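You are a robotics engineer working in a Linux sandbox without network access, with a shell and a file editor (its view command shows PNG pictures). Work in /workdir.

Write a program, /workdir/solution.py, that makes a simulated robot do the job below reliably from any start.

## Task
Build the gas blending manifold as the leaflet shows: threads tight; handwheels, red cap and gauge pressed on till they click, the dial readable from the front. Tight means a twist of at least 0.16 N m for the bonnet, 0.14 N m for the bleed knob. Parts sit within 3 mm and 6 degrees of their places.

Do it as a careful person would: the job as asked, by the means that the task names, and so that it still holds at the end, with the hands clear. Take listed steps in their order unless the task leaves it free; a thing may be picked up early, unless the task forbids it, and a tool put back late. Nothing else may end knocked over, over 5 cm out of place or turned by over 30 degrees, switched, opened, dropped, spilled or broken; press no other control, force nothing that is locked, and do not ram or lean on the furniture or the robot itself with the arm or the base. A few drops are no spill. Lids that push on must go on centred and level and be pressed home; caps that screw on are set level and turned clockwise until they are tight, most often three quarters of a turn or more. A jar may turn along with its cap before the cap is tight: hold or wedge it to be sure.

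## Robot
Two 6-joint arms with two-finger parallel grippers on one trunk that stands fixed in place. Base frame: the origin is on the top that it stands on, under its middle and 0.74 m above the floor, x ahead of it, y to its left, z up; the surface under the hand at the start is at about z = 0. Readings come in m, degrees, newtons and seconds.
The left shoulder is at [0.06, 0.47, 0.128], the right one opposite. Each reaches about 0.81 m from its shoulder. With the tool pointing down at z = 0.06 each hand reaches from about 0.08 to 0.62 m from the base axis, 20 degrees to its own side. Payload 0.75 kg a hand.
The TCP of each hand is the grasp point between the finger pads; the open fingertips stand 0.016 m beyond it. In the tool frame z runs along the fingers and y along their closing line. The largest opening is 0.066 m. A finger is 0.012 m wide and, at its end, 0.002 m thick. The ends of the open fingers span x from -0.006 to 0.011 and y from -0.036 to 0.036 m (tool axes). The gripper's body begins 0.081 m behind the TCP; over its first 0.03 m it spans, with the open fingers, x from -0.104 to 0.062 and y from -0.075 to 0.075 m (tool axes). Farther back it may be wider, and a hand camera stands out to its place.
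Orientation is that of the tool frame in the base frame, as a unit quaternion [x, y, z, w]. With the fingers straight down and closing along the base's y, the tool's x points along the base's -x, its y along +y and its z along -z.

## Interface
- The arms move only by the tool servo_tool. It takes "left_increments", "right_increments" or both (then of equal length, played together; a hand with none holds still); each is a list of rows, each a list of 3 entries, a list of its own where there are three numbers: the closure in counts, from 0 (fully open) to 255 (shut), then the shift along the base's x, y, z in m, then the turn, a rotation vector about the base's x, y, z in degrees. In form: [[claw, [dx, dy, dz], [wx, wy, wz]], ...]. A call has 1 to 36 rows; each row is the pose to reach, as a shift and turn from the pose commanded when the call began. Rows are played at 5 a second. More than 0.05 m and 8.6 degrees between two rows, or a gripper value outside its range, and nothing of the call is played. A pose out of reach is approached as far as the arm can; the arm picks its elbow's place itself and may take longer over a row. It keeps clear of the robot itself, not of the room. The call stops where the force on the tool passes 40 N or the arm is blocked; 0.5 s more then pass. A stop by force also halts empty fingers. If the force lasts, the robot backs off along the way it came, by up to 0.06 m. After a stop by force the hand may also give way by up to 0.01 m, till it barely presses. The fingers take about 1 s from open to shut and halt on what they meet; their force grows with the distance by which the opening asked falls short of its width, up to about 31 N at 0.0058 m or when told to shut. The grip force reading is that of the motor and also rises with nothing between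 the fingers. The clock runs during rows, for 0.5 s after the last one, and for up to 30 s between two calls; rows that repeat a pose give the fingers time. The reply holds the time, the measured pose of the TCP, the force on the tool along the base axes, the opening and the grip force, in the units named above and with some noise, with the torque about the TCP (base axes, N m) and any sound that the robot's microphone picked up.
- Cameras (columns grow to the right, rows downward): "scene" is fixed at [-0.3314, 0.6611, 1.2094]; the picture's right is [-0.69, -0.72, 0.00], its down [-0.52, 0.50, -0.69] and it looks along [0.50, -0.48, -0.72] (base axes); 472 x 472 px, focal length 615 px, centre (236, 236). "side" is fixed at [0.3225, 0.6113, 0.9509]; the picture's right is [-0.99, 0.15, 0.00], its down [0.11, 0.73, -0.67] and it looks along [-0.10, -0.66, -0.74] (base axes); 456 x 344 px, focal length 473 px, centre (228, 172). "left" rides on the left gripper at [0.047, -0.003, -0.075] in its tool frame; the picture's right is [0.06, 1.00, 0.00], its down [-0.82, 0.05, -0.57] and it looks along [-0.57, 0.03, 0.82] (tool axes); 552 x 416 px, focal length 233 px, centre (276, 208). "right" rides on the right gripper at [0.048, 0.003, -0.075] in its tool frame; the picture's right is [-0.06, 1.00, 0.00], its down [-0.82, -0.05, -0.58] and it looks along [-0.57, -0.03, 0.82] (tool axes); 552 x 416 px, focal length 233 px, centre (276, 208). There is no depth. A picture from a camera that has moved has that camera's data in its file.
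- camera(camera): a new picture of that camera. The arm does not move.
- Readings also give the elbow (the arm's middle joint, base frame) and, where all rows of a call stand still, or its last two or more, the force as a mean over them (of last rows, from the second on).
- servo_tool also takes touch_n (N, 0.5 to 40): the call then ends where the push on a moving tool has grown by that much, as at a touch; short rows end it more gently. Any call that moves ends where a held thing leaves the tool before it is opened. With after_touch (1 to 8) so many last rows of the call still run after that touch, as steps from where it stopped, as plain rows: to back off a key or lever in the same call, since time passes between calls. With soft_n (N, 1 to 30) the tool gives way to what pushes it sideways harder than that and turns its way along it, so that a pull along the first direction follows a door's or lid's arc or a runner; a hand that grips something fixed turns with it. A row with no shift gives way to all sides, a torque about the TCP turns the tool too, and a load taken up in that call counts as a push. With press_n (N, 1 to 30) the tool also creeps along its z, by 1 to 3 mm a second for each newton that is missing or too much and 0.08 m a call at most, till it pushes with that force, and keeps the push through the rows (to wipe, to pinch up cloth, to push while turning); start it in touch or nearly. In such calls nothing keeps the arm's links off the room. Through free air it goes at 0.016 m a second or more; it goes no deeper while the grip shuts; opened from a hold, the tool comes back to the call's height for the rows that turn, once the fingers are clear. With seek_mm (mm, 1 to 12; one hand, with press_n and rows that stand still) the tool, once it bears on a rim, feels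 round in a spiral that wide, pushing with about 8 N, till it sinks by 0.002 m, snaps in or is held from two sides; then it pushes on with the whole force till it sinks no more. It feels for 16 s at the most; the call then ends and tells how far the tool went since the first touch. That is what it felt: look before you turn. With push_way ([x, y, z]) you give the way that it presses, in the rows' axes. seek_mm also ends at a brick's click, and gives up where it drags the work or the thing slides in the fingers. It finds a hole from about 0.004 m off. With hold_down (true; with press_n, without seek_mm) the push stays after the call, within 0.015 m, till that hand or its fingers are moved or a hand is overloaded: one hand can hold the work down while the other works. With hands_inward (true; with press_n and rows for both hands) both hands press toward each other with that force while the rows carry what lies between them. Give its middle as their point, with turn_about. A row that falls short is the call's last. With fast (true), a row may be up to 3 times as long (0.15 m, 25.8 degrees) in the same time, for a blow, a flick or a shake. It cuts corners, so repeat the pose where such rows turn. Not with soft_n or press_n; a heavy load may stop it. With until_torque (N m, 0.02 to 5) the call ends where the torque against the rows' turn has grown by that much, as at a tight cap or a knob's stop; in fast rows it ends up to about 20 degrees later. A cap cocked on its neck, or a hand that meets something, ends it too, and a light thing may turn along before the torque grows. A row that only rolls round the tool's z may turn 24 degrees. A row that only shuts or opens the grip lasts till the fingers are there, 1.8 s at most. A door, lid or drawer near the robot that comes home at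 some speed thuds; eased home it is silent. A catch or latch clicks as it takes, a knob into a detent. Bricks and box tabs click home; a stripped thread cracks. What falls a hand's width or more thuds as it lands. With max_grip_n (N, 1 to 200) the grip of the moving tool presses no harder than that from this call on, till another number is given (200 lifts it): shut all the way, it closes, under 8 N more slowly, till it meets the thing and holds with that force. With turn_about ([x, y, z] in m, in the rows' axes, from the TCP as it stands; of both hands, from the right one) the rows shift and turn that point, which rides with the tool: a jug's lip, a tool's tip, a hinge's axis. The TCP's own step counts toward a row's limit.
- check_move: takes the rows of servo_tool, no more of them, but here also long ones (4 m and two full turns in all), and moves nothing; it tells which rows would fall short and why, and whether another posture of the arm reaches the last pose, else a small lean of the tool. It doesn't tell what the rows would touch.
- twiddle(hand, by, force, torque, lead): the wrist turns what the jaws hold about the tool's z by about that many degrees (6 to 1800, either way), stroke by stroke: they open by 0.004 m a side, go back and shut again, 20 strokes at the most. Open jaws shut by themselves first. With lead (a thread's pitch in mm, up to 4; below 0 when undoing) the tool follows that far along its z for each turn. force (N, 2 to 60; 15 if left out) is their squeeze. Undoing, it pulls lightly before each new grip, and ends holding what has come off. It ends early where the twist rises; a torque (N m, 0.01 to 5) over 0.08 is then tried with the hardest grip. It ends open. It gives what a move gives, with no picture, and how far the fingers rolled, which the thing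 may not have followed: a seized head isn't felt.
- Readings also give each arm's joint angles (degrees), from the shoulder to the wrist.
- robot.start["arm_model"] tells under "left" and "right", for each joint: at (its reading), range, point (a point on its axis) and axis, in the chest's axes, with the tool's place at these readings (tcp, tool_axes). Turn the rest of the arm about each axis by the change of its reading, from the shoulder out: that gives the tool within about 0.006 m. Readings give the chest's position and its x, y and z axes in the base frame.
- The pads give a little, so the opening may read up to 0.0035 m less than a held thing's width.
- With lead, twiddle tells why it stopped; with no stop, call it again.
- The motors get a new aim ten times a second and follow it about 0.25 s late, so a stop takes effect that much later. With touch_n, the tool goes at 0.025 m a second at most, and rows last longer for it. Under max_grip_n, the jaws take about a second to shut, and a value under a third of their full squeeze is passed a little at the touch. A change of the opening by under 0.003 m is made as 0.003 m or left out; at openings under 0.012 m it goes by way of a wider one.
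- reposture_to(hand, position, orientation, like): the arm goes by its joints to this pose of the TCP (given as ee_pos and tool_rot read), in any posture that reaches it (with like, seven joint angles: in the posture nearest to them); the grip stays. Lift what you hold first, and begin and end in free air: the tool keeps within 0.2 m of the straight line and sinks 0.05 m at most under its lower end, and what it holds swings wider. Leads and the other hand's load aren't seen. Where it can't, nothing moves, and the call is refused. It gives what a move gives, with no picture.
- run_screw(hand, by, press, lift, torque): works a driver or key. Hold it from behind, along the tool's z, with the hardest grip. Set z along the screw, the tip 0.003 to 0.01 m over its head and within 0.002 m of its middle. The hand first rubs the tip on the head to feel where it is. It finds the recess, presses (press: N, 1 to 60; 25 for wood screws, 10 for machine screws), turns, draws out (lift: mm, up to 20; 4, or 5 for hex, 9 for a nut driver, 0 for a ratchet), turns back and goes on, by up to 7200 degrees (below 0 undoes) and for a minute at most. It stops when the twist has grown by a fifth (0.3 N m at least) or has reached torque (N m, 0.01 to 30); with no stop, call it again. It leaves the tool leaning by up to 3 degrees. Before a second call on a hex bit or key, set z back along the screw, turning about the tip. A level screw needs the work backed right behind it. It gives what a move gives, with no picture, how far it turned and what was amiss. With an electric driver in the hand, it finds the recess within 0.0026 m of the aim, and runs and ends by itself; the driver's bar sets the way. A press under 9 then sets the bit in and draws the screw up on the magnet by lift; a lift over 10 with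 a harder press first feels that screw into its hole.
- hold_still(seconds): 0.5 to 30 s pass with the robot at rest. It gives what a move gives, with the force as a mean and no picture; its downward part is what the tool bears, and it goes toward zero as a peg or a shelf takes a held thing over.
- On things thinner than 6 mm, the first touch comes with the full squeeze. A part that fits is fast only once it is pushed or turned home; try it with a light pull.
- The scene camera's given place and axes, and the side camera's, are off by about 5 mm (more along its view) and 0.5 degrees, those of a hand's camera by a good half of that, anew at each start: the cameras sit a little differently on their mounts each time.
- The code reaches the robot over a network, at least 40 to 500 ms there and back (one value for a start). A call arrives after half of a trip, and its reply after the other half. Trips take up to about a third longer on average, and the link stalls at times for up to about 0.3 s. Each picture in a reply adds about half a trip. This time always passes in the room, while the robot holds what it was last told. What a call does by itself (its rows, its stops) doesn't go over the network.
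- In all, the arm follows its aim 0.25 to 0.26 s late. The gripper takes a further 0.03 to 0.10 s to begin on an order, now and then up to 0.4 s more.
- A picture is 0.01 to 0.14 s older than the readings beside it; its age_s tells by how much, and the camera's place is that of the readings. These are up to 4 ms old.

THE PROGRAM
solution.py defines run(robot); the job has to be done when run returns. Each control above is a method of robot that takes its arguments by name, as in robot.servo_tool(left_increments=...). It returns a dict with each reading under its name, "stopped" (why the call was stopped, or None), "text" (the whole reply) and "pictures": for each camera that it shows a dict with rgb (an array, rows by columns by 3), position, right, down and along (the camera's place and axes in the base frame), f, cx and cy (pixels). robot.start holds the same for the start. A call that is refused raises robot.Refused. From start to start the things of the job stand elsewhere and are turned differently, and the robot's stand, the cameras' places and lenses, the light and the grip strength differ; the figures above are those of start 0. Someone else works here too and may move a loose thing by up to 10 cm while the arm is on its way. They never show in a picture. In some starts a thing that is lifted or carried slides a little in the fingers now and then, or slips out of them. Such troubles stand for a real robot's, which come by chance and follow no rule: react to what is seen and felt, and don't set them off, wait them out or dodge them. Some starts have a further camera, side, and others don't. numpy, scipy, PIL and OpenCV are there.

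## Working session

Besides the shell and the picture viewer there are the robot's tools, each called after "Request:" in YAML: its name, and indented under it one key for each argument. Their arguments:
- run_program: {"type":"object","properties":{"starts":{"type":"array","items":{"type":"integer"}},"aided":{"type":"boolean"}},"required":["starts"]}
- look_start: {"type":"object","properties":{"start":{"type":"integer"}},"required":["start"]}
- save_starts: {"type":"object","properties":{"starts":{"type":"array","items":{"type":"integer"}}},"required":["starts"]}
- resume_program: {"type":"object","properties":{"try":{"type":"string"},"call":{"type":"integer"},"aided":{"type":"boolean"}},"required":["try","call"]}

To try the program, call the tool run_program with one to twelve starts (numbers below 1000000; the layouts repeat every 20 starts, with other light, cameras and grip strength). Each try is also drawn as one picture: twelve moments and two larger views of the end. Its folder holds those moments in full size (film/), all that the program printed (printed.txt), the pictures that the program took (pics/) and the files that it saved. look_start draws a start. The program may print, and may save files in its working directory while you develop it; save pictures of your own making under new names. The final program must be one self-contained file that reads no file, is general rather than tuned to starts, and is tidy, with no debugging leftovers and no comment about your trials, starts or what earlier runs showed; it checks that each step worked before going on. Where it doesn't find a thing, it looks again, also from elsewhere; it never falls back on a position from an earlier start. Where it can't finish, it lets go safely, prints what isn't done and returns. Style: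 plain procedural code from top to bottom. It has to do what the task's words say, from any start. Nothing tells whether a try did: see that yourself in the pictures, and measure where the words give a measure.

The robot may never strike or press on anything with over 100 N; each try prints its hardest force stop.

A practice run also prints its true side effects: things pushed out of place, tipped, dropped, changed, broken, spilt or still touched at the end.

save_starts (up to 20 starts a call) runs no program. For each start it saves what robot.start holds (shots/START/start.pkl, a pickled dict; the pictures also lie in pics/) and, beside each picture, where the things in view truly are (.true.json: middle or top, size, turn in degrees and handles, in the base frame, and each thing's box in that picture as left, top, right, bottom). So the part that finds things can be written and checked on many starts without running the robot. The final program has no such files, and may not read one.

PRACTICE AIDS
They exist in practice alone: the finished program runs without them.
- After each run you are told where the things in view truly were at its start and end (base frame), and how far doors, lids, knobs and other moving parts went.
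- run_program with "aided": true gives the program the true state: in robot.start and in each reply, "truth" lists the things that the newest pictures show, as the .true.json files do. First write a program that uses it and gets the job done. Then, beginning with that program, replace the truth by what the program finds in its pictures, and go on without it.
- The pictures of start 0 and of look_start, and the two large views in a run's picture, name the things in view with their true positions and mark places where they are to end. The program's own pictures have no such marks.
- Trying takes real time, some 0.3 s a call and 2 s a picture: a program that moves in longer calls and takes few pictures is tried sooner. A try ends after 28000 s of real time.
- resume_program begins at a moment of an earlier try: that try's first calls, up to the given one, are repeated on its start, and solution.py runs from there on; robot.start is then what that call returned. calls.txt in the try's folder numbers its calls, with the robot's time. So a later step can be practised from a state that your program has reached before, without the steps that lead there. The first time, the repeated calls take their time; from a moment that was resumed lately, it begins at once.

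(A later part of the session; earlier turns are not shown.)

```bash
cd /workdir && cat src/b_vis.py src/e_look.py src/f_survey.py
```

```text
# ---------------------------------------------------------------- shapes and outline fitting

def loft(rings, tint=None, group=None, weight=1.0, spacing=2.0):
    """A convex solid through counter-clockwise rings; a single ring is a flat marking.

    Its edges are sampled, each sample with the two faces that meet there. The tint is the
    mix of red, green and blue that is higher inside the outline than outside; a tint of
    zeros takes any change of colour, and None makes a solid that only hides others.
    """
    rings = np.array(rings, float)
    ahead = np.roll(rings, -1, axis=1)
    up = unit(np.cross(rings[0] - rings[0].mean(0), ahead[0] - rings[0].mean(0)).sum(0))
    n = rings.shape[1]
    sides = unit(np.cross(ahead[1:] - rings[:-1], rings[1:] - ahead[:-1]))
    faces = np.concatenate([np.tile(-up, (1, n, 1)), sides, np.tile(up, (1, n, 1))])
    start = np.concatenate([rings, rings[:-1]]).reshape(-1, 3)
    end = np.concatenate([ahead, rings[1:]]).reshape(-1, 3)
    one = np.concatenate([faces[:-1], sides]).reshape(-1, 3)
    other = np.concatenate([faces[1:], np.roll(sides, 1, axis=1)]).reshape(-1, 3)
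    length = np.linalg.norm(end - start, axis=1)
    count = np.ceil(length / spacing - 0.013).astype(int).clip(1)
    edge = np.repeat(np.arange(len(start)), count)
    along = (np.arange(len(edge)) - np.repeat(np.cumsum(count) - count, count) + 0.5) / count[edge]
    normals = np.vstack([sides.reshape(-1, 3), -up, up])
    corners = rings.reshape(-1, 3)
    middle = corners.mean(0)
    return dict(points=start[edge] + along[:, None] * (end - start)[edge],
                tangents=unit(end - start)[edge], one=one[edge], other=other[edge],
                weights=weight * (length / count)[edge] / spacing, normals=normals,
                offsets=(corners @ normals.T).max(0), middle=middle, flat=len(rings) == 1,
                radius=np.linalg.norm(corners - middle, axis=1).max(), tint=tint, group=group)


def circle(x, y, z, radius, n=32):
    a = np.arange(n) * 2 * np.pi / n
    return np.c_[x + radius * np.cos(a), y + radius * np.sin(a), np.full(n, z)]


def rectangle(x0, x1, y0, y1, z):
    return [(x0, y0, z), (x1, y0, z), (x1, y1, z), (x0, y1, z)]


def moved(solids, pose, **changes):
    """The solids put at a pose."""
    spin, out = pose[:3, :3].T, []
    for s in solids:
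        s = dict(s, points=carry(pose, s["points"]), middle=carry(pose, s["middle"]), **changes)
        for key in ("tangents", "one", "other", "normals"):
            s[key] = s[key] @ spin
        s["offsets"] = s["offsets"] + s["normals"] @ pose[:3, 3]
        out.append(s)
    return out


def pixels(view, points):
    """Where points, given in the camera's axes, lie in the picture."""
    return points[..., :2] / np.maximum(points[..., 2:], 1e-3) * view["f"] + view["centre"]


def entry_depth(solid, points, margin):
    """How far towards each point (as a share of the way) the line of sight enters the solid."""
    depth = np.full(len(points), np.inf)
    miss = np.linalg.norm(np.cross(unit(points), solid["middle"]), axis=1)
    near = miss < solid["radius"] + 2 * margin
    slope = points[near] @ solid["normals"].T
    cross = (solid["offsets"] + margin) / np.where(np.abs(slope) < 1e-9, 1e-9, slope)
    enter = np.where(slope < 0, cross, 0).max(1)
    leave = np.where(slope < 0, np.inf, cross).min(1)
    depth[near] = np.where(enter < leave, enter, np.inf)
    return depth


def outline(view, solids, pose, screens=(), whole=False):
    """The visible outline samples of solids that stand at a pose in the camera's axes."""
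    solids = moved(solids, pose)
    height, width = view["rgb"].shape[:2]
    found = []
    for number, s in enumerate(solids):
        if s["tint"] is None:
            continue
        p = s["points"]
        back, front = (p * s["one"]).sum(1) > 0, (p * s["other"]).sum(1) < 0
        keep = back & front if s["flat"] else back == front
        at = pixels(view, p)
        keep &= (p[:, 2] > 15) & (whole | (at > 3).all(1) & (at < [width - 4, height - 4]).all(1))
        index = np.flatnonzero(keep)
        across = np.cross(p[index], s["tangents"][index])
        across *= -np.sign(across @ s["middle"])[:, None]
        seen = np.linalg.norm(across, axis=1) / np.linalg.norm(p[index], axis=1)
        found.append(np.c_[p[index], unit(across[:, :2]), np.tile(s["tint"], (len(index), 1)),
                           s["weights"][index] * seen, np.full(len(index), number), index])
    found = np.vstack(found)
    points, owner = found[:, :3], found[:, 9].astype(int)
    outside = points + 0.003 * points[:, 2:] * np.c_[found[:, 3:5], np.zeros(len(found))]
    keep = np.ones(len(found), bool)
    for number, s in enumerate(solids):
        if not s["flat"]:
            kin = np.array([s["group"] is not None and t["group"] == s["group"] for t in solids])
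            depth = entry_depth(s, outside, 0.0)
            keep &= (owner == number) | (depth > np.where(kin[owner], 1e3, 0.975))
    for s in screens:
        keep &= entry_depth(s, points, s.get("margin", 1.0)) > 1.0
    found = found[keep]
    return dict(points=found[:, :3], normals=found[:, 3:5], tints=found[:, 5:8],
                weights=found[:, 8], owner=owner[keep], index=found[:, 10].astype(int))


def edge_profiles(view, line, reach):
    """The strength of the expected edge along each sample's normal, every half pixel."""
    steps = np.arange(-reach - 1, reach + 1.25, 0.5)
    at = pixels(view, line["points"])[:, None] + steps[None, :, None] * line["normals"][:, None]
    colours = cv2.remap(view["smooth"], at.astype(np.float32), None, cv2.INTER_CUBIC,
                        borderMode=cv2.BORDER_REPLICATE)
    change = colours[:, :-4] + colours[:, 1:-3] - colours[:, 3:-1] - colours[:, 4:]
    strength = np.where(line["tints"].any(1)[:, None], (change * line["tints"][:, None]).sum(2),
                        np.linalg.norm(change, axis=2) / 2.5)
    level = 12 + cv2.blur(colours.mean(2), (13, 1))[:, 2:-2]
    peak = np.zeros_like(strength)
    a, b, c = strength[:, :-2], strength[:, 1:-1], strength[:, 2:]
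    free = cv2.remap(view["free"], at[:, 3:-3].astype(np.float32), None, cv2.INTER_NEAREST)
    top = (b > a) & (b >= c) & (b > 0) & (free > 0)
    peak[:, 1:-1] = np.where(top, b, 0) / level[:, 1:-1]
    place = np.tile(steps[2:-2], (len(at), 1))
    place[:, 1:-1] += np.where(top, 0.25 * (a - c) / np.minimum(a - 2 * b + c, -1e-6), 0)
    return place, peak


def outline_slopes(view, line, pivot):
    """How each sample moves along its normal when the solids shift or turn about the pivot."""
    p, n = line["points"], line["normals"]
    pull = np.c_[n, -(n * p[:, :2]).sum(1) / p[:, 2]] * (view["f"] / p[:, 2:])
    return np.c_[pull, np.radians(np.cross(p - pivot, pull))]


def fit_outline(view, solids, pose, spread, reaches, screens=(), pivot=(0, 0, 0)):
    """Moves solids from a guessed pose (in the camera's axes) till their outline lies on edges.

    The spread says how far off the guess may be along and about the solids' own axes, about
    the pivot. The result holds the pose, the share of the outline that was found and its length.
    """
    guess = pose @ shift(*pivot)
    axes = np.kron(np.eye(2), guess[:3, :3])
    prior = axes @ np.diag(1 / np.square(spread, dtype=float)) @ axes.T
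    for reach in reaches:
        line = outline(view, solids, pose, screens)
        if len(line["points"]) < 6:
            return dict(pose=pose, share=0.0, length=0.0, line=line, hit=line["weights"] * 0,
                        covariance=np.linalg.inv(prior))
        place, contrast = edge_profiles(view, line, reach)
        strength = contrast ** 2 / (contrast ** 2 + 0.17 ** 2)
        centre = carry(pose, pivot)
        slopes = outline_slopes(view, line, centre)
        off = gap(guess, pose @ shift(*pivot))
        step, rows = np.zeros(6), np.arange(len(place))
        for width in np.geomspace(reach / 1.5, max(0.6, reach / 8), 8):
            score = strength / (1 + ((place - (slopes @ step)[:, None]) / width) ** 2) ** 2
            best = score.argmax(1)
            hit, target = score[rows, best], place[rows, best]
            weights = hit * line["weights"] / max(width, 1.0) ** 2
            normal = slopes.T @ (slopes * weights[:, None]) + prior
            step = np.linalg.solve(normal, slopes.T @ (weights * target) - prior @ off)
        pose = shift(*centre) @ nudge(step) @ shift(*-centre) @ pose
    column, row = pixels(view, line["points"]).round().astype(int).T
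    length = line["weights"] @ (0.4 + 0.6 * view["free"][row, column])
    near = 1 / (1 + ((place - (slopes @ step)[:, None]) / 0.8) ** 4)
    hit = (near * contrast ** 2 / (contrast ** 2 + 0.08 ** 2)).max(1)
    return dict(pose=pose, share=hit @ line["weights"] / length, length=length, line=line, hit=hit,
                covariance=np.linalg.inv(normal))


def make_view(picture):
    """A picture with its camera's data; edges count only in its free pixels."""
    axes = np.eye(4)
    axes[:3, :3] = Rotation.from_matrix(np.c_[picture["right"], picture["down"], picture["along"]]).as_matrix()
    axes[:3, 3] = 1000 * np.asarray(picture["position"])
    rgb = np.asarray(picture["rgb"])
    return dict(rgb=rgb, smooth=cv2.GaussianBlur(rgb.astype(np.float32), (0, 0), 0.7), read=axes,
                f=picture["f"], centre=np.array([picture["cx"], picture["cy"]]) - 0.5,
                free=np.ones(rgb.shape[:2], np.uint8))


def outline_scores(view, line, moves, blur):
    """The share of an outline that lies near edges after each of many moves (in the camera's axes)."""
    if blur not in view:
        soft = cv2.GaussianBlur(view["smooth"], (0, 0), blur)
        slopes = np.stack(np.gradient(soft, axis=(1, 0)), axis=2)
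        view[blur] = slopes * (2.5 * np.hypot(blur, 1) / (12 + soft.mean(2)))[..., None, None]
    height, width = view["rgb"].shape[:2]
    ends = line["points"] + 0.002 * line["points"][:, 2:] * np.c_[line["normals"], 0 * line["weights"]]
    scores = []
    for some in np.array_split(moves, len(moves) * len(ends) // 200000 + 1):
        at, out = (pixels(view, p @ some[:, :3, :3].transpose(0, 2, 1) + some[:, None, :3, 3])
                   for p in (line["points"], ends))
        column, row = np.rint(at).astype(int).transpose(2, 0, 1)
        inside = (column >= 0) & (column < width) & (row >= 0) & (row < height)
        where = row.clip(0, height - 1), column.clip(0, width - 1)
        inside &= view["free"][where] > 0
        change = np.einsum("mpdc,mpd->mpc", view[blur][where], unit(at - out))
        strength = np.where(line["tints"].any(1), (change * line["tints"]).sum(2),
                            np.linalg.norm(change, axis=2) / 2.5)
        scores.append((inside * strength / (np.abs(strength) + 0.2)) @ line["weights"])
    return np.concatenate(scores) / (line["weights"].sum() + 1e-9)


# ---------------------------------------------------------------- looking

def look(rig):
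    """A new picture of the hand's camera, with the camera's place as calibrated."""
    view = make_view(rig.robot.camera(camera="right")["pictures"]["right"])
    tool = view["read"] @ inv(LENS)
    rig.biases.append((tool - forward(rig.joints))[:3, 3])
    view["joints"] = backward(shift(*-np.median(rig.biases, axis=0)) @ tool, rig.joints)
    rig.joints, rig.slack = view["joints"], rig.slack + rig.joints - view["joints"]
    view["camera"] = tool_pose(rig) @ rig.lens
    view["screens"] = moved(hand_screens(rig.opening), inv(rig.lens))
    view["load"] = [s for part in rig.parts if part.holder == "hand"
                    for s in moved(SHAPES[part.kind], inv(rig.lens) @ part.pose, margin=1.5)]
    return view


def best_fit(view, solids, guesses, *settings, **options):
    fits = [fit_outline(view, solids, guess, *settings, **options) for guess in guesses]
    return max(fits, key=lambda fit: fit["share"] * min(fit["length"], 150))


def calibrate_lens(rig, view):
    """Finds where the camera sits on the hand from the outline of the fingers."""
    solids, guess, steps = finger_shape(rig.opening), inv(LENS), np.arange(-9, 9.1, 1.5)
    moves = np.array([shift(x, y, z) for x in steps for y in steps for z in steps[::2]])
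    scores = outline_scores(view, outline(view, solids, guess), moves, 2.0)
    fit = best_fit(view, solids, moves[np.argsort(-scores)[:3]] @ guess, (5, 5, 5, 0.3, 0.3, 0.3), (5, 3, 2))
    if fit["share"] > 0.7:
        rig.lens = inv(fit["pose"])
        view["camera"] = tool_pose(rig) @ rig.lens
        view["screens"] = moved(hand_screens(rig.opening), fit["pose"])
    return fit["share"] > 0.7


def candidates(view, solids, middle, span, step, yaws, count):
    """The likeliest distinct poses (in the camera's axes) of a thing that stands round a pose, with scores."""
    seen = inv(view["camera"]) @ middle
    line = outline(view, solids, seen, whole=True)
    thin = np.flatnonzero(line["weights"] > 0)
    line = {key: values[thin[::len(thin) // 120 + 1]] for key, values in line.items()}
    steps = np.arange(-span, span + 0.1, step)
    places = np.array([(x, y, yaw) for x in steps for y in steps for yaw in yaws])
    poses = np.array([turn(2, yaw) for yaw in yaws] * len(steps) ** 2)
    poses[:, :2, 3] = places[:, :2]
    poses = seen @ poses
    blur = round(2.4 * step * view["f"] / np.linalg.norm(seen[:3, 3])) / 4
    scores, found = outline_scores(view, line, poses @ inv(seen), blur), []
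    for _ in range(count):
        best = scores.argmax()
        found.append((scores[best], poses[best]))
        scores[np.abs(places - places[best]).max(1) < 2.5 * step] = -1
    return found


def thing_shape(rig, name):
    """A mat or the block with the parts that are known to be on it; stray ones only hide the rest."""
    solids = list(rig.bare[name])
    for part in rig.parts:
        if part.holder == name:
            solids += [dict(s, group=id(part), tint=None if part.stray else s["tint"])
                       for s in moved(SHAPES[part.kind], part.pose)]
    return solids


def level(pose):
    return shift(pose[0, 3], pose[1, 3], 0) @ turn(2, heading(pose))


def calibrate_arm(rig):
    """Finds the errors of the joint readings, and the things' places, that agree with all sightings."""
    names = sorted({name for name, _, _ in rig.sightings})

    def places(values):
        return {name: shift(x, y, 0) @ turn(2, yaw) for name, (x, y, yaw) in zip(names, values[6:].reshape(-1, 3))}

    def misfit(values):
        poses = places(values)
        errors = [gap(forward(joints + values[:6]), poses[name] @ tool) / [1, 1, 1, 0.3, 0.3, 0.3]
                  for name, joints, tool in rig.sightings]
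        return np.r_[np.ravel(errors), values[:6] / [1.5, 0.5, 0.5, 4, 2.5, 2.5]]

    guess = [(*rig.places[name][:2, 3], heading(rig.places[name])) for name in names]
    values = least_squares(misfit, np.r_[rig.offsets, np.ravel(guess)], loss="soft_l1", f_scale=2).x
    rig.offsets = values[:6]
    rig.places.update(places(values))


def discover(rig, view, name, near, span):
    """Searches a picture for the block, a mat or the leaflet round a pose, and gives its pose there or None."""
    solids = thing_shape(rig, name)
    marks = solids[2:8] if name == "block" else solids
    guesses = [inv(view["camera"]) @ near]
    if span:
        guesses += [pose for _, pose in candidates(view, marks, near, span, 6.0, np.arange(-32, 33, 4), 5)]
    fit = best_fit(view, solids, guesses, (15, 15, 15, 3, 3, 4), (10, 6, 4, 3), view["screens"] + view["load"])
    pose = view["camera"] @ fit["pose"]
    keep_fit(view, fit) #dev
    if fit["share"] < (0.8 if name == "leaflet" else 0.55) or fit["length"] < 100 or pose[2, 2] < 0.985:
        return None
    rig.places[name] = level(pose)
    return pose


def locate(rig, view, name, focus, reaches):
    """The pose of the block or a mat as this picture shows it round a point of it, or None."""
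    guess = inv(view["camera"]) @ rig.places[name]
    for settings in ((2, 2, 1.5, 0.4, 0.4, 0.6), reaches), ((8, 8, 3, 0.6, 0.6, 3), (24, 12, 6, 3, 2)):
        fit = fit_outline(view, thing_shape(rig, name), guess, *settings, view["screens"] + view["load"], focus)
        if fit["share"] > 0.5 and fit["length"] > 60:
            pose = view["camera"] @ fit["pose"]
            keep_fit(view, fit); note('sight', name, f"{fit['share']:.2f}/{fit['length']:.0f}", gap(rig.places[name] @ shift(*focus), pose @ shift(*focus))) #dev
            rig.places[name] = level(pose @ shift(*focus)) @ shift(-focus[0], -focus[1], 0)
            return pose
    note('NOT LOCATED', name, f"{fit['share']:.2f}/{fit['length']:.0f}") #dev
    return None


def dial_turn(view, pose):
    """How far the dial of a gauge (at a pose in the camera's axes) is turned, by its needle at zero."""
    needle = [(r, 0, 44.8) for r in np.arange(4, 16, 0.5)]
    tail = [(-r, side, 44.8) for r in range(4, 9) for side in (-0.6, 0, 0.6)]
    angles = np.arange(-180, 180)
    at = pixels(view, np.array([carry(pose @ turn(2, 135 + angle), needle + tail) for angle in angles]))
    light = cv2.remap(view["smooth"], at.astype(np.float32), None, cv2.INTER_LINEAR).mean(2)
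    return angles[(light ** 3).mean(1).argmin()]


def fit_part(view, kind, guesses, spread, reaches=(4, 2, 2), screens=()):
    """Fits a part's outline from guessed poses in the base frame, and gives its pose and the share found.

    The spread is along and about level axes through the part's middle, of which y is its own.
    """
    tilt = np.degrees(np.arctan2(-guesses[0][2, 0], guesses[0][2, 2]))
    inner = turn(1, tilt) @ shift(0, 0, -MIDDLES[kind])
    fit = best_fit(view, moved(SHAPES[kind], inner), inv(view["camera"]) @ np.array(guesses) @ inv(inner),
                   spread, reaches, view["screens"] + list(screens))
    pose = view["camera"] @ fit["pose"] @ inner
    if DEV.verbose: note('  fit', kind, f"{fit['share']:.2f}/{fit['length']:.0f}", gap(np.eye(4), inner @ inv(guesses[0]) @ pose @ inv(inner)), dial_turn(view, fit["pose"] @ inner) if kind == 'gauge' else ''); keep_fit(view, fit) #dev
    if kind == "gauge" and slant(pose) < 20:
        pose = pose @ turn(2, dial_turn(view, fit["pose"] @ inner))
    return pose, fit["share"] * (fit["length"] > 10)


# ---------------------------------------------------------------- getting ready

def new_rig(robot):
    """All that the program knows about the arm and the things."""
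    rig = SimpleNamespace(robot=robot, offsets=np.zeros(6), slack=np.zeros(6), lens=LENS, claw=0,
                          clicked=False, biases=[], places={}, sightings=[], parts=[],
                          bare={"block": block_shape(), "leaflet": leaflet_shape()})
    for name, (half_width, pockets) in MATS.items():
        rig.bare[name] = mat_shape(half_width, pockets)
        rig.parts += [SimpleNamespace(kind=kind, holder=name, pose=shift(x, y, z), pocket=(name, shift(x, y, z)),
                                      stray=False, in_place=False) for kind, x, y, z in pockets]
    take_reading(rig, robot.start)
    return rig


def park_left_arm(rig):
    """Takes the left hand out of the right arm's way."""
    way = np.array([0.35, 0.47, 0.3]) - rig.reply["left_ee_pos"]
    if way[1] > 0.1:
        count = int(np.linalg.norm(way) / 0.04) + 1
        rig.robot.servo_tool(left_increments=[[0, (way * (i + 1) / count).tolist(), [0, 0, 0]] for i in range(count)])


def calibrate_on(rig, view, name, near, span):
    """Searches a picture for the block or a mat, and calibrates the arm on it."""
    pose = discover(rig, view, name, near, span)
    if pose is not None:
        rig.sightings.append((name, view["joints"], inv(pose) @ view["camera"] @ inv(rig.lens)))
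        calibrate_arm(rig)
    return pose is not None


def survey(rig):
    """Finds the block, the mats and the leaflet, and calibrates the camera and the arm on the way."""
    park_left_arm(rig)
    lens_known = False
    spots = [(320, -250), (280, -150), (280, -350), (350, -200), (250, -250)]
    for x, y in spots:
        move(rig, upright(x, y, 250, 0))
        view = look(rig)
        lens_known = lens_known or calibrate_lens(rig, view)
        if lens_known and calibrate_on(rig, view, "block", shift(x, y, 0), 130):
            break
    else:
        raise Missing("the block was not found")
    block = rig.places["block"]
    for y, yaw, lean in (60, 0, 20), (-60, 0, 0), (0, 50, 10):
        move(rig, block @ upright(10, y, 150, yaw, lean))
        calibrate_on(rig, look(rig), "block", rig.places["block"], 0)
    for name, side, yaw, lean in ("valve mat", 1, 50, 15), ("manifold mat", -1, 0, 0):
        for x, y in (0, 280), (0, 220), (-60, 280), (60, 280), (0, 340):
            middle = shift(block[0, 3] + x, block[1, 3] + side * y, 0)
            move(rig, middle @ upright(0, 0, 200, yaw, lean))
            if calibrate_on(rig, look(rig), name, middle, 90):
                break
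        else:
            raise Missing(f"the {name} was not found")
    for y in 0, -110, 110:
        over = shift(block[0, 3], block[1, 3] + y, 0)
        move(rig, over @ upright(0, 0, 260, 0, 10))
        if discover(rig, look(rig), "leaflet", over @ shift(160, 0, 0), 130) is not None:
            break
    note('leaflet', y, gap(np.eye(4), rig.places.get('leaflet', np.eye(4)))) #dev
```

```bash
cd /workdir && cat src/g_plan.py src/h_find.py
```

```text
# ---------------------------------------------------------------- choosing poses of the hand

CARRY_HEIGHT = 125.0


def obstacles(rig, spared=None):
    """Points all over the block, the nests and the parts that are not in the hand."""
    solids = [s for name in ("block", *MATS) for s in moved(rig.bare[name], rig.places[name])]
    solids += [s for part in rig.parts if part.holder in rig.places and part is not spared
               for s in moved(SHAPES[part.kind], rig.places[part.holder] @ part.pose)]
    return np.vstack([s["points"][::2] for s in solids if not s["flat"]])


def floor_height(rig, point):
    """The height of what lies under a point: the block, its plate, a mat or the table."""
    tops = [("block", 21, 161, BODY_TOP), ("block", 48, 167, 10.9)]
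    for name, x, y, height in tops + [(name, 115, half_width, MAT_TOP) for name, (half_width, _) in MATS.items()]:
        if (np.abs(carry(inv(rig.places[name]), point)[:2]) < (x, y)).all():
            return height
    return 0.0


def hand_room(rig, pose, hand, points):
    """How near the hand at a pose comes to the points, the floor or the leaflet."""
    points = carry(inv(pose), points)
    body = carry(pose, np.vstack([s["points"] for s in HAND_BODY]))
    lowest = body[body[:, 2].argmin()]
    return min(*[(points @ s["normals"].T - s["offsets"]).max(1).min() for s in hand],
               lowest[2] - min(floor_height(rig, lowest), MAT_TOP) - 3,
               leaflet_room(rig, carry(pose, HAND_POINTS)) - 12)


def overreach(pose):
    """How far the hand at a pose sticks out over the robot's own stand."""
    points = carry(pose, HAND_POINTS)
    return max(0.0, SHOULDER[0] + BASE_RADIUS - (points[:, 0] + 0.4 * points[:, 2]).min())


def choose(rig, options, opening, spared=None, rise=0.0, room=0.0):
    """Of options that are a cost and tool poses, the cheapest whose poses have room and are in reach, also raised."""
    points, hand, best, least = obstacles(rig, spared), hand_screens(opening) + HAND_BODY, None, np.inf
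    for option in sorted(options, key=lambda option: option[0]):
        cost, *poses = option
        if cost < least and all(posture(shift(0, 0, z) @ pose) is not None for pose in poses for z in (0, rise)):
            clear = min(hand_room(rig, pose, hand, points) for pose in poses)
            outside = max(overreach(pose) for pose in poses)
            cost += 30 * max(0.0, 2 - clear) + 2 * outside
            if cost < least and clear > room and outside < 100:
                best, least = option, cost
    if best is None:
        raise OutOfReach("no pose of the hand reaches there")
    note('  chose', round(least), 'of which risk', round(least - best[0]), 'at', best[1][:3, 3], 'yaw', round(wrap(heading(best[1] @ turn(2, 90)) - 90)), 'lean', round(np.degrees(np.arctan2(-best[1][2, 0], -best[1][2, 2]))), posture(best[1]).round(), opening) #dev
    return best[1]


def raised(pose):
    """The pose over a tool pose from which the empty hand can pass over everything."""
    return shift(0, 0, max(0.0, CARRY_HEIGHT + 10 - pose[2, 3])) @ pose


def rise_clear(rig):
    """Lifts the hand straight up till it, and what it holds, can pass over everything."""
    held = [carry(part.pose, s["points"]) for part in rig.parts if part.holder == "hand" for s in SHAPES[part.kind]]
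    low = carry(tool_pose(rig), np.vstack([FINGER_TIP] + held))[:, 2].min()
    if low < CARRY_HEIGHT - 15:
        lift(rig, CARRY_HEIGHT - 5 - low, stride=15)


def behind_block(rig, camera, points):
    """Which points the block's body hides from a camera."""
    body = moved(rig.bare["block"][1:2], inv(camera) @ rig.places["block"])[0]
    return entry_depth(body, carry(inv(camera), points), 0.0) < 0.98


def overlook(rig, spot, distance, aslant=False):
    """A picture of a spot from above or aslant, with the spot in the part that the open fingers leave free."""
    back = shift(0.21 * distance - 47.6, 0, 75 - 0.98 * distance)
    ahead = bearing(shift(*spot))
    goals = [(abs(abs(yaw) - 80 * aslant) + 3 * abs(lean - 30 * aslant), upright(*spot, ahead + yaw, lean) @ back)
             for yaw in (0, -40, 40, -80, 80) for lean in (-12, 0, 15, 30, 45)]
    around = np.add(spot, rectangle(-12, 12, -12, 12, 0))
    goal = choose(rig, [(cost + 40 * behind_block(rig, goal @ LENS, around).sum(), goal, raised(goal))
                        for cost, goal in goals], 66)
    rise_clear(rig)
    if all(part.holder != "hand" for part in rig.parts):
        rig.claw = 0
    travel(rig, raised(goal), goal)
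    return look(rig)


def rediscover(rig, name):
    """Looks for the block or a mat round the place where it was last seen, and gives the picture and its pose."""
    last = rig.places[name]
    for x, y in (0, 0), (-70, 0), (70, 0), (0, -90), (0, 90):
        near = shift(x, y, 0) @ last
        view = overlook(rig, near[:3, 3], 300)
        place = discover(rig, view, name, near, 110)
        if place is not None:
            return view, place
    raise Trouble(f"the {name} was not found")


# ---------------------------------------------------------------- keeping track of the loose parts

def resting(kind, tilt):
    """The pose of a part that rests at a tilt, with its middle over the origin."""
    pose = turn(1, tilt) @ shift(0, 0, -MIDDLES[kind])
    return shift(0, 0, -min(carry(pose, s["points"])[:, 2].min() for s in SHAPES[kind])) @ pose


def lose(part, pose, why):
    part.holder, part.pose, part.in_place = None, pose, False
    raise Trouble(f"the {part.kind} {why}")


def screens_round(rig, view, part, place):
    """What of the block or the mat that a part is on, and of the other parts there, can hide it."""
    solids = moved(rig.bare[part.holder], np.eye(4), margin=0.0)
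    for other in rig.parts:
        if other.holder == part.holder and other is not part and not other.in_place:
            solids += moved(SHAPES[other.kind], other.pose, margin=1.0)
    return moved([s for s in solids if not s["flat"]], inv(view["camera"]) @ place)


def sight_part(rig, view, part, place):
    """Fits a part where it should rest on a mat that is seen at a place; a stray one is first sought round there."""
    guesses, spread = [place @ part.pose], (1, 1, 0.1, 0.5, 0.5, 0.1)
    if part.stray:
        lying = 20 < slant(part.pose) < 160
        frame = level(guesses[0] @ shift(0, 0, MIDDLES[part.kind]))
        inner, yaws = inv(frame) @ guesses[0], range(-16, 17, 8) if lying else [0]
        guesses += [view["camera"] @ seen @ inner
                    for _, seen in candidates(view, moved(SHAPES[part.kind], inner), frame, 9, 1.5, yaws, 3)]
        spread = (1.5, 1.5, 1.2, 1, 1, 5 if lying else 0.1)
    return fit_part(view, part.kind, guesses, spread, screens=screens_round(rig, view, part, place))


def check_loose_parts(rig, view, name, place):
    """Makes sure that the loose parts on a mat, as far as the picture shows their places, are still there."""
    for part in rig.parts:
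        if part.holder == name and not part.in_place:
            solids, seen = SHAPES[part.kind], inv(view["camera"]) @ place @ part.pose
            screens = view["screens"] + screens_round(rig, view, part, place)
            shown = outline(view, solids, seen, screens)["weights"].sum()
            if shown > max(12, 0.5 * outline(view, solids, seen, whole=True)["weights"].sum()):
                DEV.verbose = False #dev
                _, share = sight_part(rig, view, part, place)
                DEV.verbose = True; DEV.shares.append((len(DEV.views) - 1, part.kind, round(float(share), 2))) #dev
                if share < 0.3:
                    lose(part, place @ part.pose, "is not where it was")


def mask_known(rig, view):
    """A copy of a picture in which the edges of the block, the mats and the known parts do not count."""
    free = np.ones_like(view["free"])
    height, width = free.shape
    for name in "block", *MATS:
        for s in moved(thing_shape(rig, name), inv(view["camera"]) @ rig.places[name]):
            p = s["points"]
            shown = (p[:, 2] > 15) & (((p * s["one"]).sum(1) < 0) | ((p * s["other"]).sum(1) < 0))
            at = pixels(view, p[shown]).round().astype(np.int32)
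            if s["radius"] < 40 and len(at) > 2:
                cv2.fillConvexPoly(free, cv2.convexHull(at), 0)
            at = at[(at >= 0).all(1) & (at < (width, height)).all(1)]
            free[at[:, 1], at[:, 0]] = 0
    return dict(view, free=cv2.erode(free, np.ones((5, 5), np.uint8)))


def open_table(rig, point, margin):
    """Whether a point of the table is near neither the arm's base nor, by more than a margin, under the leaflet."""
    return (np.linalg.norm((point - SHOULDER)[:2]) > BASE_RADIUS + 20
            and leaflet_room(rig, point + (-margin, 0, 3)) > 0)


def spot_part(rig, view, part, middles, span, step, count, propped=False):
    """Where a picture may show a part round some points, as (share, pose), the likeliest first.

    The part is taken to rest on level ground, or else to be propped up at any tilt.
    """
    eye, taken, guesses = view["camera"][:3, 3], obstacles(rig, part)[::3], []
    for tilt in range(10, min(180, max(TILTS[part.kind]) + 40), 20) if propped else TILTS[part.kind]:
        for yaw in np.linspace(0, 360, round(23 * np.sin(np.radians(tilt))) + 1, endpoint=False):
            lying = turn(2, yaw) @ resting(part.kind, tilt)
            solids = moved(SHAPES[part.kind], lying)
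            for middle in middles:
                frame = shift(*middle[:2], floor_height(rig, middle))
                guesses += [(score, (view["camera"] @ pose)[:3, 3], tilt, lying)
                            for score, pose in candidates(view, solids, frame, span, step, [0], 2)]
    found, tried = [], []
    DEV.verbose = False #dev
    for _, point, tilt, lying in sorted(guesses, key=lambda guess: -guess[0]):
        point = eye + (point - eye) * (floor_height(rig, point) - eye[2]) / (point[2] - eye[2])
        if not open_table(rig, point, 0):
            continue
        if sum(np.linalg.norm(point - other) < 10 and tilt == same for other, same in tried) >= 4:
            continue
        pose = shift(*point) @ lying
        inner = carry(inv(pose), taken)
        if not propped and any(((inner @ s["normals"].T - s["offsets"]).max(1) < -6).any() for s in SHAPES[part.kind]):
            continue
        tried.append((point, tilt))
        spread = (5, 5, 6, 8, 8, 8) if propped else (3, 3, 0.3, 0.3, 0.3, 8 if tilt % 180 else 0.1)
        found.append(fit_part(view, part.kind, [pose], spread, (6, 4, 2, 2) if propped else (4, 2, 2))[::-1])
        if len(found) == count:
            break
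    DEV.verbose = True; note('  spotted', [(round(float(h[0]), 2), carry(h[1], (0, 0, MIDDLES[part.kind])).round().tolist(), round(slant(h[1]))) for h in sorted(found, key=lambda hit: -hit[0])[:5]]) #dev
    return sorted(found, key=lambda hit: -hit[0])


def examine(rig, part, point):
    """The pose of a part near a point on which close pictures from two sides agree best, as (share, pose)."""
    views, poses = [], []
    for aslant in False, True:
        views.append(mask_known(rig, overlook(rig, point, 160, aslant)))
        hits = [(share, 0.06 * propped, pose) for propped in (False, True)
                for share, pose in spot_part(rig, views[-1], part, [point], 15, 1.5, 16, propped)[:6]]
        if not poses:
            share, _, pose = max(hits, key=lambda hit: hit[0] - hit[1])
            point = carry(pose, (0, 0, MIDDLES[part.kind]))
            if share < 0.45:
                return 0.0, pose
        poses += [hit[1:] for hit in hits]
    DEV.verbose = False #dev
    shares = [np.mean([fit_part(view, part.kind, [pose], (2, 2, 0.5, 1, 1, 3), (5, 3, 2))[1] for view in views]) - doubt
              for doubt, pose in poses]
    DEV.verbose = True; note('  agreed', [(round(float(s), 2), 'P' * bool(p[0]), round(slant(p[1])), round(np.degrees(np.arctan2(p[1][1, 2], p[1][0, 2]))), round(carry(p[1], (0, 0, MIDDLES[part.kind]))[2])) for s, p in sorted(zip(shares, poses), key=lambda h: -h[0])[:7]]) #dev
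    return max(shares), poses[np.argmax(shares)][1]


def hidden_corners(rig, view, cells):
    """For each square cell of the table, how many of its corners a picture does not show well."""
    corners = (cells[:, None] + rectangle(-30, 30, -30, 30, 10)).reshape(-1, 3)
    seen = carry(inv(view["camera"]), corners)
    hidden = (np.abs(pixels(view, seen) - view["centre"]) > view["centre"]).any(1)
    hidden |= np.linalg.norm(seen, axis=1) > 390
    for screen in view["screens"]:
        hidden |= entry_depth(screen, seen, 0.0) < 1
    return (hidden | behind_block(rig, view["camera"], corners)).reshape(-1, 4).sum(1)


def likely_spots(rig, view, part, cells):
    """The few distinct points in some cells where a picture most likely shows a part, resting flat or propped up."""
    for propped in False, True:
        points = []
        for share, pose in spot_part(rig, view, part, cells, 30, 3.0, 60, propped):
            point = carry(pose, (0, 0, MIDDLES[part.kind]))
            new = all(np.linalg.norm(point - other) > 15 for other in points)
            if new and share > 0.42 + 0.06 * propped and len(points) < 3:
                points.append(point)
                yield point


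def search(rig, part):
    """Searches the table for a part, outwards from where it was lost, and gives its pose.

    The longer the search has lasted, the less clear a sighting it settles for.
    """
    lost = part.pose[:3, 3] * (1, 1, 0)
    middle = np.mean([rig.places[name][:3, 3] for name in MATS], axis=0)
    cells = [middle + (x, y, 0) for x in range(-180, 301, 60) for y in range(-480, 481, 60)]
    cells = [cell for cell in cells if open_table(rig, cell, 30)]
    cells = np.array([lost] + sorted(cells, key=lambda cell: np.linalg.norm(cell - lost)))
    checked, best, needed = [], (0.0, None), 0.62
    while len(cells):
        hidden = np.minimum(np.arange(len(cells)), 1)
        with suppress(OutOfReach):
            view = mask_known(rig, overlook(rig, cells[0], 290))
            hidden *= hidden_corners(rig, view, cells)
            for point in likely_spots(rig, view, part, cells[hidden < 3]):
                if all(np.linalg.norm(point - other) > 15 for other in checked):
                    checked.append(point)
                    with suppress(OutOfReach):
                        best = max(best, examine(rig, part, point), key=lambda hit: hit[0])
                if best[0] > needed:
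                    return best[1]
            needed = max(0.5, needed - 0.04)
        cells = cells[hidden > 0]
    if best[0] < 0.45:
        raise Missing(f"the {part.kind} was not found")
    return best[1]


def find(rig, part):
    """Finds a lost part: in its pocket, or else anywhere on the table."""
    name, pocket = part.pocket
    view = overlook(rig, carry(rig.places[name] @ pocket, (0, 0, MIDDLES[part.kind])), 160)
    place = locate(rig, view, name, pocket[:3, 3], (6, 3, 2))
    place = rig.places[name] if place is None else place
    pose, share = sight_part(rig, view, SimpleNamespace(kind=part.kind, holder=name, pose=pocket, stray=False), place)
    part.stray = share < 0.55
    if part.stray:
        pose = search(rig, part)
        name = min(MATS, key=lambda mat: np.linalg.norm((rig.places[mat] - pose)[:3, 3]))
        place = rig.places[name]
    part.holder, part.pose = name, inv(place) @ pose
```

```bash
cd /workdir && cat src/i_hand.py; cat x11.py x13.py x15.py; cat lib.py stats.py
```

```text
# ---------------------------------------------------------------- taking a part

def grip_pose(kind, yaw, lean):
    """The tool's pose in the axes of an upright part that it grips."""
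    contact = 5.0 if lean else 1.0 if kind in THREADS else 3.7
    return upright(0, 0, GRIPS[kind][1], yaw, lean) @ shift(-contact, 0, -16)


def upright_grips(kind, spot):
    """The tool poses, each with a cost, that grip a part which stands at a spot."""
    usual = GRIPS[kind][2]
    first = bearing(spot) - heading(spot) if usual else -heading(spot)
    yaws = [(abs(yaw) / 2, first + yaw) for yaw in range(-120, 121, 15)]
    if kind == "gauge":
        yaws = [(abs(yaw) + 5 * (side < 0), side + yaw) for side in (90, -90) for yaw in range(-30, 31, 15)]
    return [(cost + 2 * abs(lean - usual), spot @ grip_pose(kind, yaw, lean))
            for cost, yaw in yaws for lean in (0, 20, 30, 40, 48)]


def cross_grip(kind, spot, yaw, lean, roll=0):
    """The tool's pose that grips a fallen part across its middle; at yaw 0 its tip leans to the part's top end."""
    middle = carry(spot, (0, 0, MIDDLES[kind]))
    ahead = heading(spot @ turn(2, 90)) - 90
    return shift(*middle) @ turn(2, ahead + yaw) @ turn(0, roll) @ turn(1, 180 - lean) @ shift(-3.7, 0, -12)


def fallen_grips(kind, spot):
    """The tool poses that grip a fallen part, cheapest where they lean by half of a quarter turn or of its tilt."""
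    inverted, options = slant(spot) > 160, []
    for yaw in range(0, 360, 15 if inverted else 180):
        for lean in range(-52, 57, 3):
            for roll in [0] if inverted else [0, -15, 15]:
                pose = cross_grip(kind, spot, yaw, lean, roll)
                left = 180 - slant(inv(spot) @ pose) - 90 * inverted
                options.append(((left ** 2 + 0.85 * lean ** 2) / 90 + 4 * abs(roll), pose))
    return options


def choose_grip(rig, part, spot):
    """The fingers' opening and a grip, in the axes of a part that rests at a spot, for which the hand has room."""
    floor = floor_height(rig, carry(spot, (0, 0, MIDDLES[part.kind])))
    for spare, room in (18, 0.5), (9, 0), (8, -6):
        opening, options = GRIPS[part.kind][0] + spare, []
        tips = np.vstack([FINGER_TIP + (0, side * opening / 2, 0) for side in (1, -1)])
        for cost, pose in (fallen_grips if part.fallen else upright_grips)(part.kind, spot):
            short = max(0.0, floor + 0.5 - carry(pose, tips)[:, 2].min())
            options.append((cost + (3 * short ** 2 if part.fallen else 50 * short), shift(0, 0, short) @ pose))
        with suppress(OutOfReach):
            return opening, inv(spot) @ choose(rig, options, opening, part, CARRY_HEIGHT - spot[2, 3], room)
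    lose(part, spot, "lies where the hand cannot get at it")


def squared(pose, kind):
    """A held part's pose as the flat pads leave it: midway between them and parallel to them."""
    x, _, z = carry(pose, (0, 0, MIDDLES[kind]))
    return shift(x, 0, z) @ turn(1, np.degrees(np.arctan2(pose[0, 2], pose[2, 2]))) @ shift(0, 0, -MIDDLES[kind])


def track(rig, view, part, slips, spread):
    """Corrects the held part's pose, which can only slide along the pads and swing between them."""
    if part.kind == "cap":  # the grip squeezes it out of its shape
        return
    forth, up, swing = spread
    guesses = [tool_pose(rig) @ part.pose @ slip for slip in slips]
    pose, share = fit_part(view, part.kind, guesses, (forth, 0.02, up, 0.02, swing, 0.02), (3, 2, 2))
    if share > 0.45:
        part.pose = squared(inv(tool_pose(rig)) @ pose, part.kind)


def holds(rig, part):
    return rig.opening > GRIPS[part.kind][0] - 4.5


def check_hold(rig, part):
    if not holds(rig, part):
        raise Trouble(f"the {part.kind} slipped out of the fingers")


def review(rig, part):
    """Finds all lost parts, and makes sure from above that a part and its neighbours are where they were."""
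    for other in rig.parts:
        if other.holder is None:
            find(rig, other)
    name, focus = part.holder, part.pose[:3, 3]
    view = overlook(rig, carry(rig.places[name], focus), 250)
    place = locate(rig, view, name, focus, (6, 3, 2))
    if place is None:
        view, place = rediscover(rig, name)
    check_loose_parts(rig, view, name, place)


def pick(rig, part):
    """Takes a part as it rests, and lifts it to the height for carrying."""
    name, place = part.holder, rig.places[part.holder]
    spot = place @ part.pose
    part.fallen = slant(spot) > 20
    opening, grip = choose_grip(rig, part, spot)
    rig.claw = claw_counts(opening)
    travel(rig, shift(0, 0, max(45, CARRY_HEIGHT - spot[2, 3])) @ spot @ grip, shift(0, 0, 40) @ spot @ grip)
    for height, reaches in (9, (6, 3, 2)), (0.5, (3, 2)):
        view = look(rig)
        seen = locate(rig, view, name, part.pose[:3, 3], reaches)
        if seen is not None:
            place = seen
            check_loose_parts(rig, view, name, place)
        spot, share = sight_part(rig, view, part, place)
        if share < 0.4:
            lose(part, place @ part.pose, "is not where it was")
        if part.stray:
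            part.pose = inv(place) @ spot
        sink(rig, shift(0, 0, height) @ spot @ grip, FINGER_TIP[0], 0.7)
    for _ in range(3):
        note('   at', gap(spot @ grip, tool_pose(rig))) #dev
        if gap(spot @ grip, tool_pose(rig))[2] < 1:
            break
        sink(rig, spot @ grip, FINGER_TIP[0])
    set_claw(rig, 0)
    state(rig, 'closed') #dev
    if abs(rig.opening - GRIPS[part.kind][0] + 1) > 3:
        lose(part, spot, "was not gripped")
    part.grip_yaw = heading(inv(spot) @ tool_pose(rig) @ turn(2, 90)) - 90
    part.holder, part.pose = "hand", squared(inv(tool_pose(rig)) @ spot, part.kind)
    track(rig, look(rig), part, [shift(x, 0, 0) for x in (0, -1.5, 1.5)],
          (1.5, 1, 1) if part.fallen else (0.7, 0.05, 0.1))
    note('in hand', gap(np.eye(4), turn(2, -part.grip_yaw) @ grip @ part.pose), part.grip_yaw) #dev
    move(rig, shift(0, 0, 15) @ tool_pose(rig), shift(0, 0, max(20, CARRY_HEIGHT - spot[2, 3])) @ tool_pose(rig),
         stride=15)
    check_hold(rig, part)


def foot_place(rig, part, axis):
    return (inv(axis) @ tool_pose(rig) @ part.pose)[:3, 3]


def lower(rig, part, axis, aim, low, step=2.5):
    """Lowers the held part, with its foot aimed beside an axis, till it is borne or low enough."""
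    stalls, drag = 0, 4.0
    for _ in range(40):
        before = foot_place(rig, part, axis)[2]
        if before < low + 0.7 or stalls == 4:
            break
        down = min(step, before - low)
        force = sink(rig, axis @ shift(*aim, before - down) @ inv(part.pose), part.pose[:3, 3])["right_contact_force"][2]
        note('  down', foot_place(rig, part, axis), rig.reply['right_contact_force'], gap(axis, tool_pose(rig) @ part.pose)[3:5], extra(rig.reply)) #dev
        if before - foot_place(rig, part, axis)[2] > 0.4 * down:
            stalls, drag = 0, min(force, drag + 1)
        else:
            stalls = 4 if force > drag + 4 else stalls + 1
    check_hold(rig, part)
    return foot_place(rig, part, axis)


def let_go(rig, part):
    set_claw(rig, GRIPS[part.kind][0] + 14)
    lift(rig, 35, stride=12)


def choose_rest(rig, part):
    """A pose for the held part on a free spot of a mat, as nearly upright as the hand can lean."""
    kind, taken, options = part.kind, obstacles(rig)[:, :2], []
    size = max(np.linalg.norm(s["points"] - (0, 0, MIDDLES[kind]), axis=1).max() for s in SHAPES[kind])
    rests = [(1.3 * tilt + 4 * off, resting(kind, tilt + off), side) for tilt in TILTS[kind]
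             for off in ((0, 3) if tilt == 0 else (0,) if tilt == 180 else (0, 5, 10)) for side in (0, 180)]
    rests = [(cost, rest, turn(2, side)) for cost, rest, side in rests
             if slant(rest @ turn(2, side) @ inv(part.pose)) > 122]
    for name in MATS:
        for spot in carry(rig.places[name], [(x, y, MAT_TOP) for x in range(-75, 76, 30) for y in (-55, -27, 0, 27, 55)]):
            room = np.linalg.norm(taken - spot[:2], axis=1).min() - size
            far = np.linalg.norm(spot - tool_pose(rig)[:3, 3])
            for cost, rest, side in rests if room > 3 else []:
                for yaw in range(0, 360, 30):
                    pose = shift(*spot) @ turn(2, yaw) @ rest
                    again = [cross_grip(kind, pose, 180, 46)] if slant(pose) > 20 else []
                    options.append((cost + far / 20 - min(room, 25), pose @ side @ inv(part.pose), *again))
    return choose(rig, options, GRIPS[kind][0] + 18, rise=CARRY_HEIGHT, room=-4) @ part.pose


def set_down(rig, part):
    """Puts the held part down on a mat; where it comes to rest has to be seen anew."""
    rest = choose_rest(rig, part)
    name = min(MATS, key=lambda mat: np.linalg.norm((rig.places[mat] - rest)[:3, 3]))
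    rest = inv(rig.places[name]) @ rest
    floor = shift(*carry(rest, (0, 0, MIDDLES[part.kind]))[:2], MAT_TOP)
    rise_clear(rig)
    travel(rig, *[shift(0, 0, z) @ rig.places[name] @ rest @ inv(part.pose) for z in (CARRY_HEIGHT - MAT_TOP, 25)])
    view = look(rig)
    place = locate(rig, view, name, floor[:3, 3], (6, 3, 2))
    place = rig.places[name] if place is None else place
    track(rig, view, part, [shift(x, 0, z) for x in (0, -3, 3) for z in (0, -3, 3)], (2, 2, 3))
    sole = SimpleNamespace(kind=part.kind, pose=part.pose @ inv(rest) @ floor)
    for low, step in (5, 12), (-4, 2):
        lower(rig, sole, place @ floor, np.zeros(2), low, step)
    part.holder, part.pose = None, place @ floor
    let_go(rig, part)


def take(rig, part):
    """Gets a part into the hand so that it can be mounted; a fallen one is first stood up, or just held so."""
    for _ in range(6):
        if part.holder != "hand":
            review(rig, part)
            pick(rig, part)
        if not part.fallen or part.kind in DROPPED_IN and slant(part.pose) > 122:
            return
        set_down(rig, part)
    raise Trouble(f"the {part.kind} could not be stood up")
def main(robot):
    _run(robot)
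    note('END', DEV.calls[-1][2].get('t'), [l[8:50] for l in _out if 'Mishap' in l], 'blocked', sum('BLOCKED' in l for l in _out), _out[-1][:40])
    open('shares.txt', 'w').write(repr(DEV.shares))
def main(robot):
    STEPS[:] = [STEPS[17], STEPS[15], STEPS[16]]
    _run(robot)
    note('END', DEV.calls[-1][2].get('t'), [l[8:50] for l in _out if 'Mishap' in l], 'blocked', sum('BLOCKED' in l for l in _out), _out[-1][:40])
    open('shares.txt', 'w').write(repr(DEV.shares))
class Done(Exception): pass
PLAN = ['gauge', 'gauge', 'gauge', 'gauge', 'cap']
def main(robot):
    global insert
    rig = new_rig(robot)
    rnd = np.random.default_rng(int(abs(robot.start['pictures']['scene']['position'][0]) * 1e6) + SEED)
    survey(rig); results = []
    real_insert = insert
    for n, kind in enumerate(PLAN):
        last = kind not in PLAN[n + 1:]
        y = dict(gauge=GAUGE, knob=BLEED, cap=OUTLET).get(kind, -15)
        flag = [True]
        def insert(rig, part, y):
            if flag[0]:
                flag[0] = False
                pose = tool_pose(rig); mid = carry(pose @ part.pose, (0, 0, MIDDLES[kind]))
                tilt = rnd.choice([0, 1, 1]) * rnd.uniform(15, 45)
                goal = shift(*mid + (*rnd.uniform(-15, 15, 2), -rnd.uniform(0, 30))) @ turn(2, rnd.uniform(-25, 25)) @ shift(*-mid) @ pose
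                lean = shift(*mid) @ nudge(np.r_[0, 0, 0, pose[:3, 1] * tilt * (-1 if pose[2, 2] < -0.95 else 1)]) @ shift(*-mid) @ goal
                if posture(lean) is not None: travel(rig, lean)
                set_claw(rig, GRIPS[kind][0] + 8); set_claw(rig, 0); note('SABOTAGE', round(tilt)); checkpoint(rig, f'drop{n}')
                raise Trouble('dropped')
            if last and kind in ('gauge', 'cap'): return real_insert(rig, part, y)
            note('HELD', slant(part.pose), part.grip_yaw); look(rig)
            if last: set_down(rig, part); find(rig, part)
            raise Done()
        note('=====', kind, 't', rig.reply['t']); t0 = rig.reply['t']
        try: do_step(rig, kind, y); ok = 'ok'
        except Done: ok = 'ok'
        except Trouble as e: ok = 'FAIL ' + str(e)
        results.append((kind, ok, round(rig.reply['t'] - t0))); dump()
        for p in rig.parts:
            if p.holder is None: p.holder = 'gone'; p.in_place = True
        if ok != 'ok': PLAN[n + 1:] = [k for k in PLAN[n + 1:] if k != kind]
    withdraw(rig); look(rig)
    note('END', results)
SEED = 1
import glob,pickle,sys
for f in sorted(glob.glob('/workdir/src/[a-y]_*.py')): exec(compile(open(f).read(),f,'exec'))
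DEV=SimpleNamespace(verbose=False,shares=[],views=[]);note=lambda *a:None;keep_fit=lambda *a:None
from montage import mont
np.set_printoptions(precision=2,suppress=True,linewidth=180)
def load(run):
    d=glob.glob(f'/workdir/runs/*{run}*')[-1]
    calls,views=pickle.load(open(d+'/log.pkl','rb'))
    return calls,views
def revive(v):
    v['smooth']=cv2.GaussianBlur(v['rgb'].astype(np.float32),(0,0),0.7);v['free']=np.ones(v['rgb'].shape[:2],np.uint8);v['load']=[];v['screens']=moved(hand_screens(v['opening']),inv(v['lens']));return v
def draw(view,fits,scale=2,gamma=0.75,crop=None,text=''):
    im=(255*(view['rgb'][...,::-1]/255.)**gamma).astype(np.uint8)
    im=cv2.resize(im,None,fx=scale,fy=scale,interpolation=cv2.INTER_CUBIC)
    for f in fits:
        l=f['line'] if 'line' in f else f
        hit=f.get('hit',np.ones(len(l['points'])))
        for p,h in zip(pixels(view,l['points']),hit):
            cv2.circle(im,tuple(np.round(((p+.5)*scale-.5)*8).astype(int).tolist()),4 if scale<3 else 7,(0,255,0) if h>0.4 else (255,0,255),-1,cv2.LINE_AA,3)
    if crop is not None:
        c=((np.array(crop[:2])+.5)*scale).astype(int); r=int(crop[2]*scale)
        im=cv2.copyMakeBorder(im,r,r,r,r,cv2.BORDER_CONSTANT); c=np.clip(c,0,[im.shape[1]-2*r,im.shape[0]-2*r]); im=im[c[1]:c[1]+2*r,c[0]:c[0]+2*r]
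    im=im[::-1,::-1].copy(); cv2.putText(im,text,(4,16),0,0.5,(0,255,255),1,cv2.LINE_AA)
    return im
def show(run,idx,cols=4,scale=4,r=55,fits=True,at=(3.7,0,22),out='v/a.png',gamma=0.75):
    calls,views=load(run); ims=[]
    for i in idx:
        v=views[i]; c=pixels(v,carry(inv(v['lens']),at))
        ims.append(draw(v,v['fits'] if fits else [],scale,gamma,crop=(*c,r),text=f"{i} n{v['n']}"))
    cv2.imwrite(out,mont(ims,cols))

def load_rig(run,name):
    d=pickle.load(open(glob.glob(f'/workdir/runs/*{run}*')[-1]+f'/cp_{name}.pkl','rb'))
    rig=SimpleNamespace(**d); rig.bare={'block':block_shape(),'leaflet':leaflet_shape(),**{n:mat_shape(*m) for n,m in MATS.items()}}
    for p in rig.parts:
        if not hasattr(p,'stray'): p.stray=False; p.last_rest=(p.holder,p.pose)
    return rig
import sys,re,glob
for d in sorted(sum([glob.glob(f'runs/*{a}*') for a in sys.argv[1:]],[])):
    L=open(d+'/dev.txt').read().split('\n'); print('##',d)
    out=[];cur=None;after=False
    for l in L:
        if '=====' in l: cur=l.split('===== ')[1].split(' t ')[0]; after=False; out.append([cur])
        if 'in hand' in l: after=True; n=0
        if after and '  fit ' in l:
            m=re.search(r'(\d\.\d\d)/\d+ \[(.*?)\]',l); v=[float(x) for x in m.group(2).split()]
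            out[-1].append(f"{m.group(1)}:x{v[0]:+.1f} z{v[2]:+.1f} r{v[4]:+.1f}"); n+=1
            if n==3: after=False
        if 'BLOCKED' in l or 'Trying' in l or 'NOT LOC' in l: out[-1].append(l[:70])
    for o in out: print('  ',' | '.join(o))
```

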